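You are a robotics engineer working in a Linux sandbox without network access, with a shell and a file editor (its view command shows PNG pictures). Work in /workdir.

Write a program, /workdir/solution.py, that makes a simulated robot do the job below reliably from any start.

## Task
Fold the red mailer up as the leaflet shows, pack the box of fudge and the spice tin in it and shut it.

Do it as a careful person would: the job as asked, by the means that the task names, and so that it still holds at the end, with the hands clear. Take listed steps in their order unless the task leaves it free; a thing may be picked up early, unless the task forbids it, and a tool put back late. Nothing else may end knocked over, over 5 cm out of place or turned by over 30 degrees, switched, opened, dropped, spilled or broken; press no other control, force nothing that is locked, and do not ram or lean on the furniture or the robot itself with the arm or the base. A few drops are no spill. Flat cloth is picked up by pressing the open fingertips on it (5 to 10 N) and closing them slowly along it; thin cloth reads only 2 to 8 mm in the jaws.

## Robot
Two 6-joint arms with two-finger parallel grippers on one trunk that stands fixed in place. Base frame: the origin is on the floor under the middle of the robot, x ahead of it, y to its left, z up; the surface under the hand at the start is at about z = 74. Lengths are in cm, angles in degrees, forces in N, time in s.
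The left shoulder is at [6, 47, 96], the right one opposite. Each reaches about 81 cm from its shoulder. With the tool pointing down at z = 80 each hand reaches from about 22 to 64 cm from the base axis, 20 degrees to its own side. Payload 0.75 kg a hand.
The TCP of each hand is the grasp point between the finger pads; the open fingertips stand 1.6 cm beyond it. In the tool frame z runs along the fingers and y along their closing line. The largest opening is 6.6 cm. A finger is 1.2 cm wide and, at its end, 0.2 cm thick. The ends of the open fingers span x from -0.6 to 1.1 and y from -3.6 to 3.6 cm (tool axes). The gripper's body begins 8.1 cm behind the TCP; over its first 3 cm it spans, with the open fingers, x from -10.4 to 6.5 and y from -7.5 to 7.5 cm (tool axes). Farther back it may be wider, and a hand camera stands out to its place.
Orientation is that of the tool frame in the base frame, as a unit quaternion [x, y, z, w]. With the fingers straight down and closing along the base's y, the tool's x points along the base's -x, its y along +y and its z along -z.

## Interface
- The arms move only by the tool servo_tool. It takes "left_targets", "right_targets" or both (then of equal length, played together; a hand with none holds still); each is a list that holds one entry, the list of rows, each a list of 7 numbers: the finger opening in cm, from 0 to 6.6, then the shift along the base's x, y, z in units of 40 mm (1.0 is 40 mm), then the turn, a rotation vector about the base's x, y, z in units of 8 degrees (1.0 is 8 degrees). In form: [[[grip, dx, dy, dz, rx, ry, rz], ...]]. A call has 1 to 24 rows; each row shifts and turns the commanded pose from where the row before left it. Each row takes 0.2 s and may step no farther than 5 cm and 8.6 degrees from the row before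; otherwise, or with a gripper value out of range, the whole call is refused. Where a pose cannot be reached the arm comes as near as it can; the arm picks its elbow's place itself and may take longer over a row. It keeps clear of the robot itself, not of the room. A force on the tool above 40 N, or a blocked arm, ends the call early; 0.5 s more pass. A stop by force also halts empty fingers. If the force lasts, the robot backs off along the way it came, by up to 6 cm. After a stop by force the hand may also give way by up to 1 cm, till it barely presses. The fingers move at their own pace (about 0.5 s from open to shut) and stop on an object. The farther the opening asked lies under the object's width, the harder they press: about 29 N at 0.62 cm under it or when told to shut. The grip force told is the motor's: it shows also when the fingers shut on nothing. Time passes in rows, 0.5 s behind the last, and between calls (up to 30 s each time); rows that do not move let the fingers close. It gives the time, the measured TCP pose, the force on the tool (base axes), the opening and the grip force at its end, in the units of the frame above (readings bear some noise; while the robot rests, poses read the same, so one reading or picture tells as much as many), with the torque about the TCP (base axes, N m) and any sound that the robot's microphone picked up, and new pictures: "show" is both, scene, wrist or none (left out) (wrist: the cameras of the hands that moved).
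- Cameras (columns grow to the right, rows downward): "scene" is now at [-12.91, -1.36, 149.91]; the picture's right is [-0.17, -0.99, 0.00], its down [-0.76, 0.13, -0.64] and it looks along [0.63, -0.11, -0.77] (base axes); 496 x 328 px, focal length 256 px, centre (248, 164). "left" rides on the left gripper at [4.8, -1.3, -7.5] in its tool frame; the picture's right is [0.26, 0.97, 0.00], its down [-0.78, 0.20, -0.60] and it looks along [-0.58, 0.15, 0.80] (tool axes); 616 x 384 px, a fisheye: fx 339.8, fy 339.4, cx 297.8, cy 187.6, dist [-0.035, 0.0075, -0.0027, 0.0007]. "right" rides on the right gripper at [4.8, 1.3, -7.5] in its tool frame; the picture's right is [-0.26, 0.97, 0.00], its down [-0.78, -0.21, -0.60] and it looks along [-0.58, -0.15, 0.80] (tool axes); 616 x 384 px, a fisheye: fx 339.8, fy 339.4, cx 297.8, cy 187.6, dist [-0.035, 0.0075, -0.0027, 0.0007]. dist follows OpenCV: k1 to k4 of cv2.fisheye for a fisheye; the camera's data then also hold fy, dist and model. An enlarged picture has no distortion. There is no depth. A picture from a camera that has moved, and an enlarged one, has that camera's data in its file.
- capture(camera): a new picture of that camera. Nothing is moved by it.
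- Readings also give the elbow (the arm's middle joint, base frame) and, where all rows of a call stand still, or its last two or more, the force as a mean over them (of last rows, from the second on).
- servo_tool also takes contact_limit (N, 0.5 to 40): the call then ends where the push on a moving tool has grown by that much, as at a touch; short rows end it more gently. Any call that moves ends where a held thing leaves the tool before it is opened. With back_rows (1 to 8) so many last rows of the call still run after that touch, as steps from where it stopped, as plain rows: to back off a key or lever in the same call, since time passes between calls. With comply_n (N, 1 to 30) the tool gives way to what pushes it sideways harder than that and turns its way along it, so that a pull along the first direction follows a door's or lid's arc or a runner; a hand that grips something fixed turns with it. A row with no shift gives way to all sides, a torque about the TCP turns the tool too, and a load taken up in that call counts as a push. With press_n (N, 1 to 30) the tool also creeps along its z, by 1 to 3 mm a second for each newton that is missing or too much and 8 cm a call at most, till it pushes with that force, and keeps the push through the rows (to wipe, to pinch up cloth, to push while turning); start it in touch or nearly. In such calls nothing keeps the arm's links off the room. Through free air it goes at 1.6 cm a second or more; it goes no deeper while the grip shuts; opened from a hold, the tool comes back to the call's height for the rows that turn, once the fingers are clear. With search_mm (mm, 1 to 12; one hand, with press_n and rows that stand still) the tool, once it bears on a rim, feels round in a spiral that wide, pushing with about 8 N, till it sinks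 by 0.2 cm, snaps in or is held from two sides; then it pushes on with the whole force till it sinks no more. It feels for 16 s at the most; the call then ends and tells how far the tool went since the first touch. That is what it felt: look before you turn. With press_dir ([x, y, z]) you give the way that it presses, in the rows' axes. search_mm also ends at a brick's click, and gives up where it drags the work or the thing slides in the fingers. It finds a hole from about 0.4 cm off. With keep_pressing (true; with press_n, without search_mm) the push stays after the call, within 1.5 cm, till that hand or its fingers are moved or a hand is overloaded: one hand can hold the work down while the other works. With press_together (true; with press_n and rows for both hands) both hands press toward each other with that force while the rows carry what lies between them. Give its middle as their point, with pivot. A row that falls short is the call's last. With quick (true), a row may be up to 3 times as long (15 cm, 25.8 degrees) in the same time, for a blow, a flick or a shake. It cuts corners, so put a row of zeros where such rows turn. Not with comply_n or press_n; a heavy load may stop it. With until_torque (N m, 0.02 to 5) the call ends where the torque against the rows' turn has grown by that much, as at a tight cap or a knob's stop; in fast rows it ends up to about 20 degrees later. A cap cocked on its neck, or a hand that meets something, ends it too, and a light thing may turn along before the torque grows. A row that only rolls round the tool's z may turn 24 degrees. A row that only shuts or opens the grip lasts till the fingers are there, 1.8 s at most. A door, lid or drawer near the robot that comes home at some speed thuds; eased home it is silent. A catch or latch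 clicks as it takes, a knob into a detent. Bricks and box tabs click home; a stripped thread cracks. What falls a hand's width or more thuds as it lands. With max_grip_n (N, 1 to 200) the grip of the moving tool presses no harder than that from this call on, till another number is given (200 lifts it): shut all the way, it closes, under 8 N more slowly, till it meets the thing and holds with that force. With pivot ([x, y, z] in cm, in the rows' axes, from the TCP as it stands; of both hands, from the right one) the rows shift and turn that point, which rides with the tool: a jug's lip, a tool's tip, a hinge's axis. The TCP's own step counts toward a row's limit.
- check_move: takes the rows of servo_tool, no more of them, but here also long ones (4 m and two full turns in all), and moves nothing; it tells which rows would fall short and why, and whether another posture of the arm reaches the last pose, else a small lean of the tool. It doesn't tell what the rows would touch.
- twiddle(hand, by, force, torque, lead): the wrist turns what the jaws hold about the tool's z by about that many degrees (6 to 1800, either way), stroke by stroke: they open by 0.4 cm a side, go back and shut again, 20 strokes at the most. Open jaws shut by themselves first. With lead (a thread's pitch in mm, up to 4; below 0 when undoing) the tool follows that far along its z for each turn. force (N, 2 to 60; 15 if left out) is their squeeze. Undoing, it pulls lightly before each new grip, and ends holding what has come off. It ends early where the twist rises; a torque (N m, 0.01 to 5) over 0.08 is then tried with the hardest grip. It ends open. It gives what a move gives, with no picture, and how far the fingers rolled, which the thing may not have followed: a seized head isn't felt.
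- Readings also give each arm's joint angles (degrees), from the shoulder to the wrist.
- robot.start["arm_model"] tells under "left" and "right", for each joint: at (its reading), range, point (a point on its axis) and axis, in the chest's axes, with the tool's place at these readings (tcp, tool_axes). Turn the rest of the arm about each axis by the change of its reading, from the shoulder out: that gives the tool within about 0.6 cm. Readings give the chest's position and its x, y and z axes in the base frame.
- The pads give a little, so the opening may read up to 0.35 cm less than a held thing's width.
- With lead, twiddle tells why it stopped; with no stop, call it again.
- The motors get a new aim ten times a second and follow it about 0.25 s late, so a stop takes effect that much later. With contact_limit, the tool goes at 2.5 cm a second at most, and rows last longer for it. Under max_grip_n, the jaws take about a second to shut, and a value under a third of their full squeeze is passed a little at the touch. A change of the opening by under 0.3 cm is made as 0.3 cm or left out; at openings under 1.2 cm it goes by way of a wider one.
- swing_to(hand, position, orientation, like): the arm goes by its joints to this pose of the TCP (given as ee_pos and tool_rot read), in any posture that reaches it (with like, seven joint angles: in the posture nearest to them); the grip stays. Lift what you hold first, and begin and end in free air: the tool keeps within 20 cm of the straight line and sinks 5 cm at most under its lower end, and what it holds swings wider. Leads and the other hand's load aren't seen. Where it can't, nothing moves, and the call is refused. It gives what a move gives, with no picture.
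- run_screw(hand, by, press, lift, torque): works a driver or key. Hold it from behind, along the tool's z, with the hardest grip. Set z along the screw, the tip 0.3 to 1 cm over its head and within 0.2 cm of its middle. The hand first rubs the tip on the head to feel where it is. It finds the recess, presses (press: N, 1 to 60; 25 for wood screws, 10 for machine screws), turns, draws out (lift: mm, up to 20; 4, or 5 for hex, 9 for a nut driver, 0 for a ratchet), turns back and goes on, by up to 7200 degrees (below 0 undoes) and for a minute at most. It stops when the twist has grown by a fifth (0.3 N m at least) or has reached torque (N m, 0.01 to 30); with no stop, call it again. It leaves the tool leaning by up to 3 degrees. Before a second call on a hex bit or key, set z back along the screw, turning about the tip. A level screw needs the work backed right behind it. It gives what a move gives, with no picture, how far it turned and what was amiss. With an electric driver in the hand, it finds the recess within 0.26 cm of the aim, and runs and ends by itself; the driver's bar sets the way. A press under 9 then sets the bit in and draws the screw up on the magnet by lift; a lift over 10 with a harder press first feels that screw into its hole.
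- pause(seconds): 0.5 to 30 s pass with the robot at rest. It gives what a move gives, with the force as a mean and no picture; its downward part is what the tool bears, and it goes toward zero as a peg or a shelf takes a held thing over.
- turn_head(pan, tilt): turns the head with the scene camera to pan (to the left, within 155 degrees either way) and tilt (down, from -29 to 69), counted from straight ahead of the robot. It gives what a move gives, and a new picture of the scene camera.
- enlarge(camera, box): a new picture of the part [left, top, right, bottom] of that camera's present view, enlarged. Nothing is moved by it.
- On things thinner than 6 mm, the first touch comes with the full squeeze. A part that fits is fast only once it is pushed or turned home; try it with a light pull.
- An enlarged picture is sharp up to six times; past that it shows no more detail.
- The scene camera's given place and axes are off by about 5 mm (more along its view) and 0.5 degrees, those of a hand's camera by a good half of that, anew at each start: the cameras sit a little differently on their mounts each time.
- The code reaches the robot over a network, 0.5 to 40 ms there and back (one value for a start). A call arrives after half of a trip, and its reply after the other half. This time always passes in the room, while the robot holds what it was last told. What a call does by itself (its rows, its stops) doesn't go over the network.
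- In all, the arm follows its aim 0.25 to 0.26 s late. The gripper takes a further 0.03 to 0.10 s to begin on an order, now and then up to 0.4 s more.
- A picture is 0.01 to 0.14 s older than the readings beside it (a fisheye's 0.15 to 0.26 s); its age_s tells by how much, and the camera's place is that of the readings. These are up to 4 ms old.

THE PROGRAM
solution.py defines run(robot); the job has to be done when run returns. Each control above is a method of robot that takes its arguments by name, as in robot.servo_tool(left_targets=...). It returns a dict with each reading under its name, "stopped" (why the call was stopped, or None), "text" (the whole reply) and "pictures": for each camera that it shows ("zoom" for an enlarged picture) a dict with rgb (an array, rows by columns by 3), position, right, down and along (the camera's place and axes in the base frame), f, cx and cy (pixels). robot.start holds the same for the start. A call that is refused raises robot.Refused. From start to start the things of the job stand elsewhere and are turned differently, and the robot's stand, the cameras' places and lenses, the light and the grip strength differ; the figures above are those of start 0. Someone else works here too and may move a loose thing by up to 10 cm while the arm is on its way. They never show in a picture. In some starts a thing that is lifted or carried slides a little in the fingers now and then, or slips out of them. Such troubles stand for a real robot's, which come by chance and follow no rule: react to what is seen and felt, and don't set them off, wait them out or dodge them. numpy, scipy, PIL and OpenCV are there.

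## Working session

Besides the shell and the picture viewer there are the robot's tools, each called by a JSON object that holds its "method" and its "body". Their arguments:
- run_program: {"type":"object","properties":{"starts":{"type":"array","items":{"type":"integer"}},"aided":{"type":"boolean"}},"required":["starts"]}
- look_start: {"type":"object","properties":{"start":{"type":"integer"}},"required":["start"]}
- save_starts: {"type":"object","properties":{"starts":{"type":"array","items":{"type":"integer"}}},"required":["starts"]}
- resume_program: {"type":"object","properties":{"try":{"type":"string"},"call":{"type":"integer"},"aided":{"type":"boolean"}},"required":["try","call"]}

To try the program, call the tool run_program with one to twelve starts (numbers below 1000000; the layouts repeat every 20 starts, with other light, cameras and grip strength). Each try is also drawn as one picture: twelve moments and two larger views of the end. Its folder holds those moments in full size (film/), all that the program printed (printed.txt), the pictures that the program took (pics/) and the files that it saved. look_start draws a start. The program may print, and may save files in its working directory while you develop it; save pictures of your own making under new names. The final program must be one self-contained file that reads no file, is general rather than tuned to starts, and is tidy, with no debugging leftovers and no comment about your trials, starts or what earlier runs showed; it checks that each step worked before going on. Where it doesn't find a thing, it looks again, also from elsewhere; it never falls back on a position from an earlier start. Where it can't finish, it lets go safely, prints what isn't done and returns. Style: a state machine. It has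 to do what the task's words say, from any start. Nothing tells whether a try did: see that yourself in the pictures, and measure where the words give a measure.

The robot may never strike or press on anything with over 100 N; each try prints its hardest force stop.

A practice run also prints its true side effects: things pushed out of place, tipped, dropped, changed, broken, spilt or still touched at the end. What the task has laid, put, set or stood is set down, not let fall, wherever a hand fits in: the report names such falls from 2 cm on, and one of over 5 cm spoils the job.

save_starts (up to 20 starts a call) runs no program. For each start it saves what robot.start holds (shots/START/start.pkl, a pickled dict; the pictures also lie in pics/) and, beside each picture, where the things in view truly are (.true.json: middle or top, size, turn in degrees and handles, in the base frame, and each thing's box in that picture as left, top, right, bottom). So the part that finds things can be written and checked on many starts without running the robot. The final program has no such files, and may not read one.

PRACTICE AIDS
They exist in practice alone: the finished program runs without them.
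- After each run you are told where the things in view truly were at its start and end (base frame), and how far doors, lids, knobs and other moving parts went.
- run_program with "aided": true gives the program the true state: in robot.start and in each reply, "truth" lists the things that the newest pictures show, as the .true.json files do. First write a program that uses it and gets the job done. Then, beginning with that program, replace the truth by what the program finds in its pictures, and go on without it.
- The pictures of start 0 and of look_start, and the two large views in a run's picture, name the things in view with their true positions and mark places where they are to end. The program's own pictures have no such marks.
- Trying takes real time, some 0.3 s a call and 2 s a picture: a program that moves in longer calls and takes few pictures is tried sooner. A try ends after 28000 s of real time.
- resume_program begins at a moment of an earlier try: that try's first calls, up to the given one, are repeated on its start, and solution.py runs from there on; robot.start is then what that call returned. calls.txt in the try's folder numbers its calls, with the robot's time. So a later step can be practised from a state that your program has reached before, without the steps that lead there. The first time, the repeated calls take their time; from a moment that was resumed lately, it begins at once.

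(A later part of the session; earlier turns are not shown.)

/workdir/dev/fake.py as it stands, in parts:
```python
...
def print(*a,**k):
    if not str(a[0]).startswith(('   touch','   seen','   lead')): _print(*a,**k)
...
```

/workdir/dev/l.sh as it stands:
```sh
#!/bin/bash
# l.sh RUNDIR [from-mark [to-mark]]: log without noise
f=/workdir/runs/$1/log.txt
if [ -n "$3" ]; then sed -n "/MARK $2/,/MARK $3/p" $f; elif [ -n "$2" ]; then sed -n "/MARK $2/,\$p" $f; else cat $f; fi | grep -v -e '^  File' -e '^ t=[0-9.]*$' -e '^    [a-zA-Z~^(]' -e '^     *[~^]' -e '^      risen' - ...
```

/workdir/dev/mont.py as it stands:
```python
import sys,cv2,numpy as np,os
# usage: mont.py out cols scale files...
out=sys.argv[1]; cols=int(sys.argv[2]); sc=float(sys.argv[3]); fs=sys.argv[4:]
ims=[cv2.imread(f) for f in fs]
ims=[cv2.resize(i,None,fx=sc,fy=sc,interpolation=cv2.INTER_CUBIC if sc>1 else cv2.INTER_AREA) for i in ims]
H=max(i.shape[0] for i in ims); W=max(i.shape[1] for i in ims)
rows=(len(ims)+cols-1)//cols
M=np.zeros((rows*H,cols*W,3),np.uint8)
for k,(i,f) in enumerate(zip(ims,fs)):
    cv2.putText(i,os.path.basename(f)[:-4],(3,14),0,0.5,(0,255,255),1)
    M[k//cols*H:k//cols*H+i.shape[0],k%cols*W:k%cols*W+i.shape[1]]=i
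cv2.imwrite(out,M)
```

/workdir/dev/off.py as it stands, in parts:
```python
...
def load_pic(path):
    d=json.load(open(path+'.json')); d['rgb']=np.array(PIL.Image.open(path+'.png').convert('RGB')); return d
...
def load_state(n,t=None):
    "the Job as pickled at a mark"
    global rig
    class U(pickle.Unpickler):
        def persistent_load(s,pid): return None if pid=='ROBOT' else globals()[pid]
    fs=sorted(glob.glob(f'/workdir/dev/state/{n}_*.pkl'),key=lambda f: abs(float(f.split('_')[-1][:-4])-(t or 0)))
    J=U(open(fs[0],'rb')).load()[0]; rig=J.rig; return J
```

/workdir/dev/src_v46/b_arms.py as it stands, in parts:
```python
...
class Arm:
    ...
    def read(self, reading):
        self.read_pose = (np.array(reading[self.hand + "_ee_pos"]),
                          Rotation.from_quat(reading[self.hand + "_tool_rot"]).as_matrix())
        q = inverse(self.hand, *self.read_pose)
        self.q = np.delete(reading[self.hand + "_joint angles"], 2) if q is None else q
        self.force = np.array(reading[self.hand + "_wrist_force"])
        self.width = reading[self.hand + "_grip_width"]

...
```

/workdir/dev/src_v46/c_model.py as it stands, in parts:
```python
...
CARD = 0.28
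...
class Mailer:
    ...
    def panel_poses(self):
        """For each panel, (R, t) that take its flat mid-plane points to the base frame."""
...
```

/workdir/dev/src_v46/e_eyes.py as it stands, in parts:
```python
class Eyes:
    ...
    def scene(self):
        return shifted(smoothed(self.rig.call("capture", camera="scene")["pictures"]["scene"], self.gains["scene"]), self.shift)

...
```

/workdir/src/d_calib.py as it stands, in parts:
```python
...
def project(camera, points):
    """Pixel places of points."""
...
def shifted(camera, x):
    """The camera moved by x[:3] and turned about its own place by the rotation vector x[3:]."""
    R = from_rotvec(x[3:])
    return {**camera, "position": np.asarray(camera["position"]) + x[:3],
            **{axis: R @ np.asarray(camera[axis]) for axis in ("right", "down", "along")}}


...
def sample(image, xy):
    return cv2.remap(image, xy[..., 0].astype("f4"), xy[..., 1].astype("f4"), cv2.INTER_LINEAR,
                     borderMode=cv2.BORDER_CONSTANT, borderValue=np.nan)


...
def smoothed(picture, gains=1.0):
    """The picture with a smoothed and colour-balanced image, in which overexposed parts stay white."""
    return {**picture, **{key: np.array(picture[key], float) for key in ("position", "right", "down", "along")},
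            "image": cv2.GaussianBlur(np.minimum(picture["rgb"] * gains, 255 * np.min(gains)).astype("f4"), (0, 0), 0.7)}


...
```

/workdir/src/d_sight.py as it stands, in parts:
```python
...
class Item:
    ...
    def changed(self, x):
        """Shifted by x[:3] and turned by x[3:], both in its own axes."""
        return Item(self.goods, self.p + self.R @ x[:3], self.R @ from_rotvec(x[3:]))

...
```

```bash
cd /workdir; sed -n '/MARK left_side/,/^Trouble/p' runs/046_start25/log.txt | sed -e 's/ mis=0.0[0-9]//' | cut -c1-240 | tail -42
```

```text
#### MARK left_side t 482.7 call 296 wall 1183 cpu 12 (33.4 6.1 -88.9)
ears pinched t=500.1 | l (40.63 14.75 2.99) e(0.15 -0.01 -0.35) F(4 -4 -0) g0.19 | r (40.69 -2.23 2.56) e(-0.10 -0.01 -0.78) F(5 6 -0) g0.19 || M=(33.8, 6.0, 74.2, -89.0, 0) | back ear L 90.2 | back ear R 90.5
back wall t=503.7 | l (38.57 14.62 3.76) e(0.37 -0.09 -0.02) F(3 -3 -0) g0.19 | r (38.47 -2.30 3.18) e(-0.02 -0.05 -0.59) F(2 3 -2) g0.19 || M=(33.4, 6.0, 74.2, -89.0, 0) | back 36.5
   look  33.15 6.07 -89.1 moved -0.29 -0.07 -0.2 n=[148]  ERR -0.25 0.07 -0.1 back 37/36.5
carried t=505.9 | l (41.29 14.96 3.87) e(0.37 -0.02 0.09) F(-3 3 3) g0.19 | r (42.49 -1.93 3.54) e(0.05 -0.02 -0.23) F(-1 -2 0) g0.19 || M=(36.8, 5.9, 74.4, -85.0, 1) | back 35.5 | back ear R 89.5 | outer L 0.9
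   look  36.53 6.06 -84.6 moved 0.03 0.06 0.4 n=[163]  ERR -0.27 0.16 0.4 back 38/33.8 || M=(36.8, 5.9, 74.4, -85.0, 2) | back 33.8
ears pinched t=516.4 | l (41.75 15.16 4.32) e(0.05 0.09 -0.23) F(6 -4 -1) g0.19 | r (42.57 -1.83 3.49) e(0.12 0.07 -0.28) F(-2 -0 -0) g0.19 || M=(36.7, 5.9, 74.4, -84.0, 2)
astride t=533.2 | l (41.84 15.34 4.50) e(0.12 0.26 -0.05) F(1 0 0) g0.19 | r (38.88 -1.71 0.47) e(0.00 0.00 0.00) F(-4 -3 20) g2.89 || M=(36.8, 6.1, 74.4, -84.0, 2) | back 35.5 | back ear L 88.2 | outer R 1.9
back wall t=537.8 | l (38.70 15.09 3.48) e(0.63 0.36 0.09) F(7 0 2) g0.19 | r (38.88 -1.57 0.40) e(-0.01 0.13 -0.07) F(-2 -0 19) g3.00 || M=(36.7, 6.1, 74.1, -83.0, 0) | back 86.1 | back ear L 89.1 | outer R -0.0
   look  36.46 6.23 -82.9 moved -0.07 0.17 1.6 n=[178]  ERR -0.24 0.13 0.1 back 86/86.1
back wall t=539.2 | l (38.48 15.05 3.35) e(0.60 0.34 0.15) F(3 3 7) g0.19 | back 89.5
   look  36.43 6.21 -82.7 moved -0.03 -0.02 0.2 n=[175]  ERR -0.27 0.11 0.3 back 89/89.5
clamped t=549.6 | l (38.24 14.92 3.29) e(0.35 0.21 0.08) F(2 3 11) g0.19 | r (39.21 -2.12 0.37) e(0.00 0.00 0.00) F(-6 -8 21) g0.19 || M=(36.5, 5.9, 74.1, -82.0, 0) | back 91.0 | back ear L 88.4 | back ear R 91.6
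   look l 36.34 6.32 -81.4 moved -0.09 0.11 1.3 n=[200, 48] (-0.03 -0.00 -0.47) ERR -0.26 0.12 -0.4  || M=(36.6, 6.2, 74.2, -81.0, 0) | outer L 0.3
      risen 0.00 ahead 0.26 F (-5 14 7)
      risen 0.01 ahead 0.21 F (-1 8 -0)
      risen 0.03 ahead 0.20 F (-1 6 -2)
      risen 0.11 ahead 0.28 F (-2 10 -2)
      risen 0.13 ahead 0.27 F (0 7 -3)
      risen 0.19 ahead 0.33 F (-1 10 -2)
      risen 0.39 ahead 0.36 F (-1 10 -4)
      risen 0.92 ahead 0.35 F (-1 9 -2)
      risen 1.31 ahead 0.39 F (-3 11 -2)
      risen 1.91 ahead 0.38 F (-2 12 -0)
      risen 2.84 ahead 0.36 F (-3 9 -1)
      risen 3.69 ahead 0.36 F (-4 10 1)
      risen 4.56 ahead 0.45 F (-4 8 3)
lifted t=572.7 | l (32.81 23.96 5.06) e(0.00 0.00 0.00) F(-4 8 3) g4.75 | r (39.45 -1.87 0.38) e(0.23 0.23 0.00) F(-2 -4 19) g0.19 || M=(36.5, 6.1, 74.1, -80.0, 0) | inner L 32.0 | top L 12.9
   look l 36.27 6.22 -80.3 moved -0.07 -0.10 1.1 n=[210, 51] (-0.05 -0.04 0.49) ERR -0.23 0.12 -0.3 inner L 10/10.8 || M=(36.5, 6.1, 74.2, -80.0, 0) | inner L 10.8 | top L -0.6
   [servo_tool t=578.7 rows=2] l tips=[32.37 25.88 75.09] F=[ 1.2 -4.6  5.8] g=5.85 
      >> stopped in row 2 (left hand): the force on the tool passed its limit at 41 N (the readings are from after the stop); the commanded pose is now the measured one
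Trouble at 'fold the back wall and the left wall': stopped in row 2 (left hand): the force on the tool passed its limit at 41 N (the readings are from after the stop); the commanded pose is now the measured one.
#### MARK left_side t 596.4 call 367 wall 1523 cpu 14 (36.2 5.9 -80.7)
ears pinched t=609.9 | l (37.11 14.67 2.95) e(-0.05 -0.01 -0.44) F(4 -3 -1) g0.19 | r (30.87 -21.92 19.94) e(-0.05 -0.13 0.05) F(2 0 -1) g1.79 | back 44.4 | back ear L 89.9
astride t=628.2 | l (37.28 14.89 3.21) e(0.12 0.21 -0.18) F(2 -1 -3) g0.19 | r (39.24 -1.70 0.40) e(0.00 0.00 0.00) F(-5 -3 20) g2.96 || M=(36.6, 6.0, 74.3, -81.0, 1) | back ear L 89.3 | outer R 0.9
clamped t=639.3 | l (37.37 14.87 3.35) e(0.20 0.19 -0.04) F(1 0 -2) g0.19 | r (39.10 -2.11 0.42) e(0.00 0.00 0.00) F(-5 -4 20) g0.00 || M=(36.7, 5.9, 74.4, -80.0, 1) | front 85.7 | front ear R 91.8
Trouble at 'fold the back wall and the left wall': the right hand missed the ears.
```

```bash
cd /workdir; W=260 dev/l.sh 046_start23 press_home | head -30; ls runs/046_start23/pics | tail -12; ls runs/046_start36/pics | tail -8; ls runs/046_start31/pics | tail -4
```

```text
#### MARK press_home t 1085.5 call 626 wall 2845 cpu 22 (36.0 12.9 -91.0)
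   look  36.30 13.32 -90.8 moved 0.33 0.44 0.2 n=[135]  ERR 0.30 -0.38 -0.8  | outer R 89.6
pressed t=1111.0 | l (32.79 13.38 6.58) F(-2 4 14) g0.00 | r (30.90 -21.80 20.08) F(0 1 -1) g0.63 || M=(36, 13.6, 74.1, -90, 0) | back 91.1 | flap 88.1 | lid 91.5 | top R 87.9
lid seen 69 92 t=1121.9 | l (36.51 33.17 9.06) F(3 -1 -1) g6.60
Trouble at 'press the lid home': the lid did not stay down.
   at press_home
trouble t=1129.7 | l (31.04 31.79 19.51) F(1 0 -2) g6.60 | r (30.91 -21.82 20.21) F(0 1 -1) g0.63
   look  36.31 13.35 -90.7 moved 0.01 0.03 0.1 n=[210]  ERR 0.31 -0.25 -0.7 lid 66/91.5, flap 92/88.1
#### MARK press_home t 1134.0 call 647 wall 2939 cpu 23 (36.3 13.3 -90.7)
   look  36.31 13.34 -90.8 moved 0.01 -0.00 -0.0 n=[204]  ERR 0.31 -0.26 -0.8 
pressed t=1160.0 | l (32.74 13.48 6.61) F(-2 2 12) g0.00 | r (31.07 -21.27 19.88) F(0 -1 0) g2.21
lid seen 69 92 t=1168.9 | l (36.71 33.33 9.13) F(2 -0 -2) g6.60
Trouble at 'press the lid home': the lid did not stay down.
   at press_home
trouble t=1176.7 | l (30.94 31.66 19.46) F(0 0 -1) g6.60
   look  36.31 13.33 -90.8 moved -0.00 -0.01 0.0 n=[209]  ERR 0.31 -0.27 -0.8 lid 65/91.5, flap 92/88.1
Not done: press the lid home, and all that follows.
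END t 1179.8 calls 666 wall 3012
684_zoom.json
684_zoom.png
698_left.json
698_left.png
704_zoom.json
704_zoom.png
706_zoom.json
706_zoom.png
718_left.json
718_left.png
725_zoom.json
725_zoom.png
720_left.json
720_left.png
726_zoom.json
726_zoom.png
728_zoom.json
728_zoom.png
741_left.json
741_left.png
654_zoom.json
654_zoom.png
667_left.json
667_left.png
```

```bash
cd /workdir; python3 dev/mont.py /tmp/m.png 2 1.0 runs/046_start23/pics/698_left.png runs/046_start36/pics/720_left.png runs/046_start31/pics/667_left.png runs/046_start23/pics/704_zoom.png; cat dev/off.py
```

```text
# offline helper: the sources on a nominal robot
import glob,pickle,itertools,sys,json
exec(''.join(open(f).read() for f in sorted(glob.glob('/workdir/src/[a-y]_*.py'))))
np.set_printoptions(precision=2,suppress=True,linewidth=200)
def f1(v,n=1): return '('+' '.join(f'{x:.{n}f}' for x in np.atleast_1d(v))+')'
class R0: start=pickle.load(open('/workdir/shots/0/start.pkl','rb'))
rig=Rig(R0); rig0=Rig(R0)
import PIL.Image
def load_pic(path):
    d=json.load(open(path+'.json')); d['rgb']=np.array(PIL.Image.open(path+'.png').convert('RGB')); return d
def hand_cam(path,hand,gains=1.0):
    "camera with the arm's calibration applied; the tool pose is got back from the picture's camera pose"
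    pic=smoothed(load_pic(path),gains); ref=in_axes(smoothed(R0.start['pictures'][hand]),*rig0[hand].read_pose)
    A=lambda c: np.column_stack([c[k] for k in ('right','down','along')])
    R=A(pic)@A(ref).T; p=pic['position']-R@ref['position']; q=inverse(hand,p,R); rig[hand].q=q
    return rig[hand].camera(pic,q)
def show_fit(c,item,doubt,out='/tmp/m.png',zoom=1.6):
    global find_edges
    fe=find_edges; last={}
    def spy(cam,*a):
        r=fe(cam,*a); last['r']=r; last['c']=cam; print(len(r[0]),'of',len(a[0]),end='; '); return r
    find_edges=spy; f=fit_item(c,item,doubt); find_edges=fe
    im=cv2.resize(np.clip(last['c']['image'],0,255).astype(np.uint8)[...,::-1].copy(),None,fx=zoom,fy=zoom)
    for it,col in ((item,(255,0,0)),(f,(0,255,255))):
        if it:
            for x in project(c,it.p+it.silhouette(c['position'])[0]@it.R.T): cv2.circle(im,tuple(((x+.5)*zoom).astype(int).tolist()),1,col,-1)
    for x in last['r'][1]: cv2.circle(im,tuple(((x+.5)*zoom).astype(int).tolist()),2,(0,0,255),-1)
    cv2.imwrite(out,im); print(f and (f.p,f.yaw)); return f
def load_state(n,t=None):
    "the Job as pickled at a mark"
    global rig
    class U(pickle.Unpickler):
        def persistent_load(s,pid): return None if pid=='ROBOT' else globals()[pid]
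    fs=sorted(glob.glob(f'/workdir/dev/state/{n}_*.pkl'),key=lambda f: abs(float(f.split('_')[-1][:-4])-(t or 0)))
    J=U(open(fs[0],'rb')).load()[0]; rig=J.rig; return J
```

View /tmp/m.png

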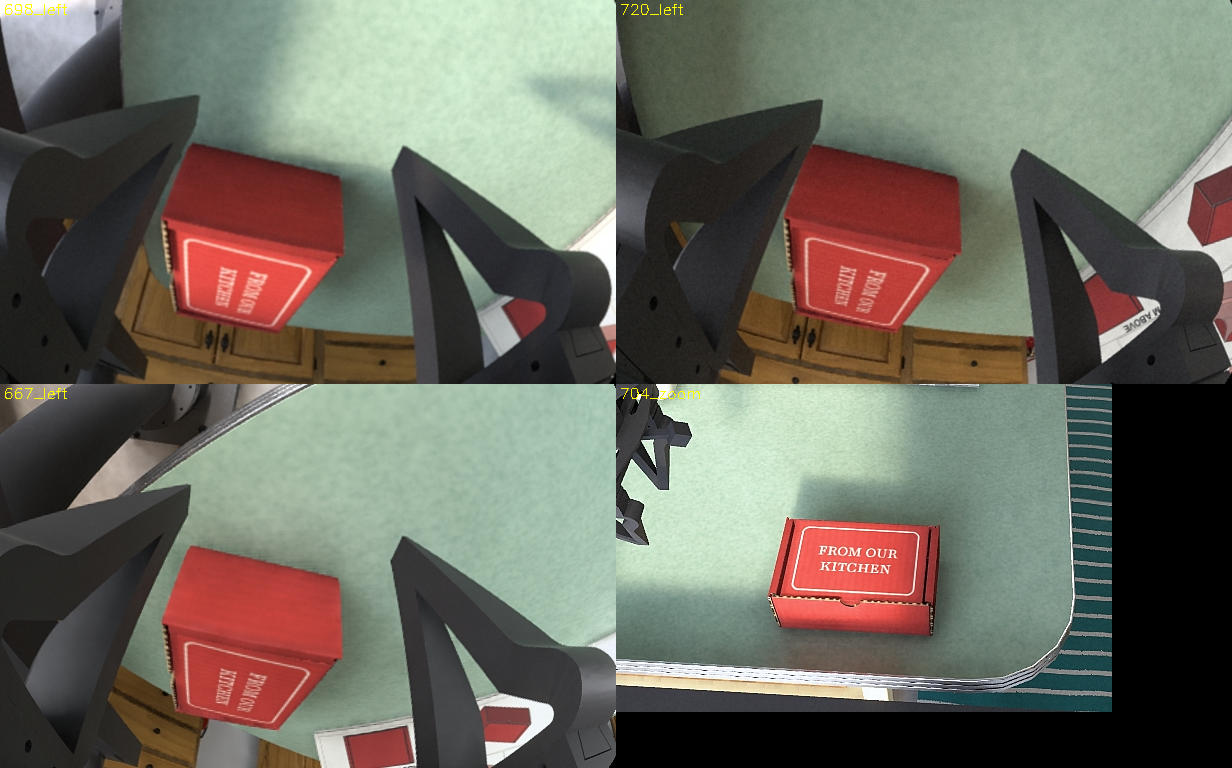

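```bash
cd /workdir; python3 - <<'E'
import json,glob
for n in range(0,20,3):
    for f in glob.glob(f'shots/{n}/pics/*scene.true.json'):
        d=json.load(open(f)); d=d if isinstance(d,list) else d.get('things',d)
        print(n,[(t['name'],t.get('size')) for t in d if 'fudge' in t['name'] or 'tin' in t['name']])
E
ls runs/046_start23/pics | grep png | awk -F_ '$1>560 && $1<600' | tr '\n' ' '; echo; ls runs/046_start31/pics | grep png | awk -F_ '$1>520 && $1<560' | tr '\n' ' '
```

```text
0 [('box of fudge', [9.8, 5.2, 1.9]), ('spice tin', [5.6, 5.6, 1.9])]
3 [('box of fudge', [9.8, 5.2, 1.9]), ('spice tin', [5.6, 5.6, 1.9])]
6 [('box of fudge', [9.8, 5.2, 1.9]), ('spice tin', [5.6, 5.6, 1.9])]
9 [('box of fudge', [9.8, 5.2, 1.9]), ('spice tin', [5.6, 5.6, 1.9])]
12 [('box of fudge', [9.8, 5.2, 1.9]), ('spice tin', [5.6, 5.6, 1.9])]
15 [('box of fudge', [9.8, 5.2, 1.9]), ('spice tin', [5.6, 5.6, 1.9])]
18 [('box of fudge', [9.8, 5.2, 1.9]), ('spice tin', [5.6, 5.6, 1.9])]
571_zoom.png 576_left.png 578_left.png 584_left.png 588_zoom.png 589_left.png 590_left.png 599_zoom.png 
532_zoom.png 538_right.png 540_right.png 546_right.png 549_zoom.png 550_right.png 551_right.png 559_zoom.png 
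```

```bash
cd /workdir; python3 dev/mont.py /tmp/m.png 2 1.0 runs/046_start23/pics/576_left.png runs/046_start23/pics/584_left.png runs/046_start23/pics/589_left.png runs/046_start31/pics/546_right.png
```

```text
(no output)
```

View /tmp/m.png

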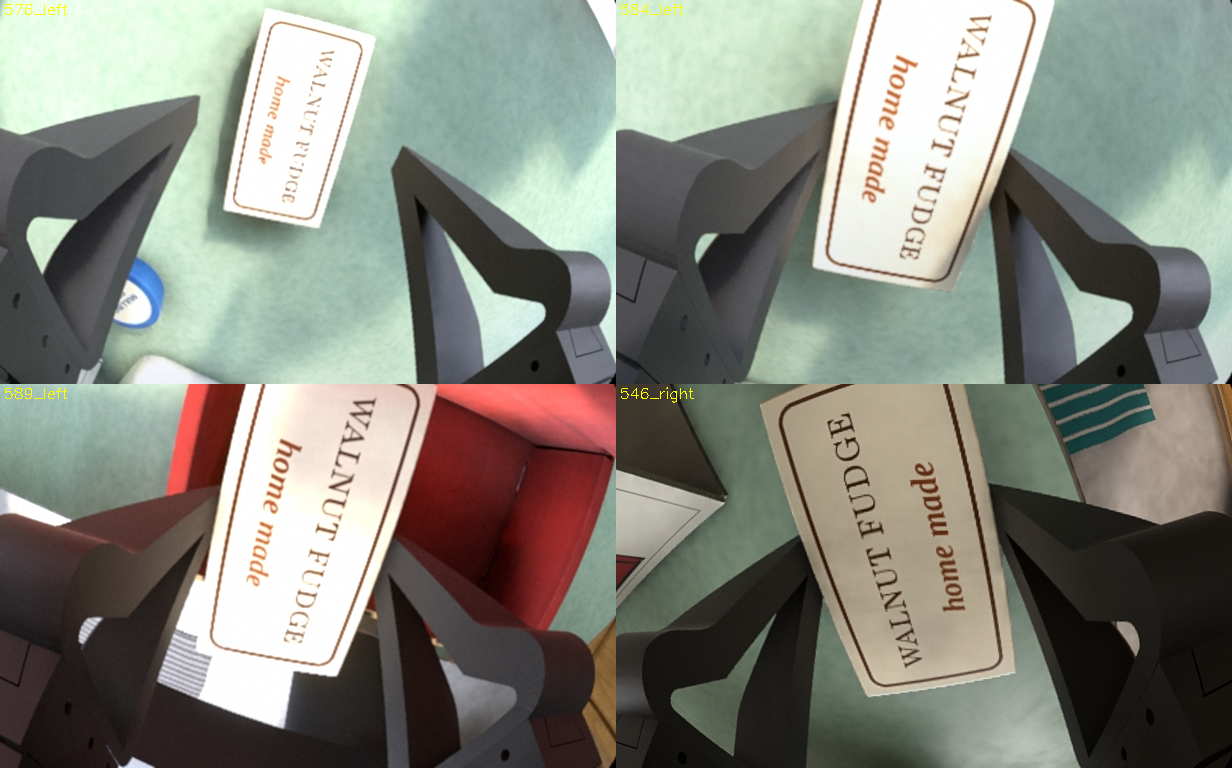

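```bash
cd /workdir; cat > /tmp/t.py <<'E'
exec(open('dev/off.py').read())
ims=[]
for n,t,pic,dirn in ((23,1134,'706_zoom','046_start23'),(36,1200,'728_zoom','046_start36')):
    J=load_state(n,t); m=J.mailer.changed(angles={'lid':90,'back':90,'flap':90}); print(m.x,m.y,m.yaw)
    c=shifted(smoothed(load_pic(f'runs/{dirn}/pics/{pic}'),J.eyes.gains['scene']),J.eyes.shift)
    R,t=m.panel_poses()['lid']
    g=np.stack(np.meshgrid(np.arange(-10,10,.025),np.arange(24,10,-.025),[-CARD/2]),-1)[:,:,0]
    im=sample(c['image'],project(c,g@R.T+t)); ims.append(im)
    w=im[...,1]/(im[...,0]+1)
    pu=np.median(w[160:400],0); pv=np.median(w[:,200:600],1)
    for p,ax in ((pu,g[0,:,0]),(pv,g[:,0,1])):
        print([(round(ax[k],2),round(float(p[k]),2)) for k in range(8,len(p)-8) if p[k]==p[k-8:k+9].max() and p[k]>p[k-8:k+9].min()+0.1])
cv2.imwrite('/tmp/m.png',np.hstack(ims)[...,::-1])
E
python3 /tmp/t.py
```

```text
36.306648591112555 13.345147556343388 -90.73023115778886
[(np.float64(-8.12), 0.41), (np.float64(-7.47), 0.43), (np.float64(-6.52), 0.87), (np.float64(6.83), 0.78), (np.float64(7.85), 0.42), (np.float64(8.28), 0.43)]
[(np.float64(22.78), 0.71), (np.float64(21.6), 0.84), (np.float64(18.83), 0.61), (np.float64(17.85), 0.66), (np.float64(16.63), 0.64), (np.float64(15.7), 0.67), (np.float64(12.95), 0.8)]
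38.0786912302011 8.629057448335736 -89.55321410681104
[(np.float64(-8.17), 0.39), (np.float64(-7.57), 0.41), (np.float64(-6.6), 0.73), (np.float64(6.8), 0.73), (np.float64(7.75), 0.38), (np.float64(8.25), 0.4)]
[(np.float64(22.68), 0.65), (np.float64(21.5), 0.7), (np.float64(12.83), 0.71)][ WARN:0@0.393] global loadsave.cpp:1063 imwrite_ Unsupported depth image for selected encoder is fallbacked to CV_8U.
```

View /tmp/m.png

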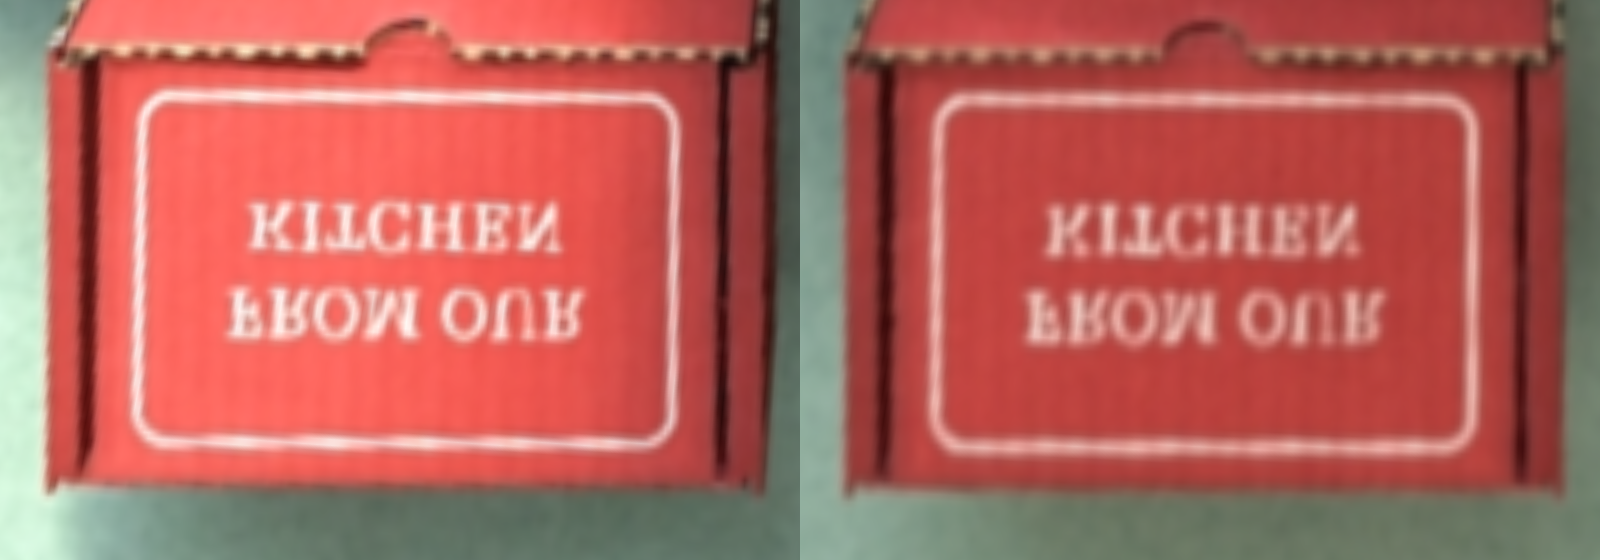

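```bash
cd /workdir; for d in 23 31 36; do ls runs/046_start$d/pics | grep zoom.png | tr '\n' ' ' | tail -c 260; echo; done; grep -n "pack\|zoom" runs/046_start36/calls.txt | tail -30 | cut -c1-100 | head -5
```

```text
395_zoom.png 412_zoom.png 429_zoom.png 473_zoom.png 486_zoom.png 501_zoom.png 522_zoom.png 571_zoom.png 588_zoom.png 599_zoom.png 616_zoom.png 627_zoom.png 633_zoom.png 640_zoom.png 647_zoom.png 656_zoom.png 684_zoom.png 704_zoom.png 706_zoom.png 725_zoom.png 
344_zoom.png 346_zoom.png 359_zoom.png 379_zoom.png 426_zoom.png 440_zoom.png 455_zoom.png 473_zoom.png 520_zoom.png 532_zoom.png 549_zoom.png 559_zoom.png 577_zoom.png 587_zoom.png 600_zoom.png 605_zoom.png 613_zoom.png 619_zoom.png 628_zoom.png 654_zoom.png 
428_zoom.png 431_zoom.png 443_zoom.png 462_zoom.png 504_zoom.png 516_zoom.png 531_zoom.png 552_zoom.png 597_zoom.png 615_zoom.png 625_zoom.png 642_zoom.png 652_zoom.png 659_zoom.png 666_zoom.png 672_zoom.png 682_zoom.png 707_zoom.png 726_zoom.png 728_zoom.png 
```

```bash
cd /workdir; python3 dev/mont.py /tmp/m.png 3 0.9 runs/046_start23/pics/{599,627}_zoom.png runs/046_start31/pics/{559,587}_zoom.png runs/046_start36/pics/{625,652}_zoom.png
```

```text
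(no output)
```

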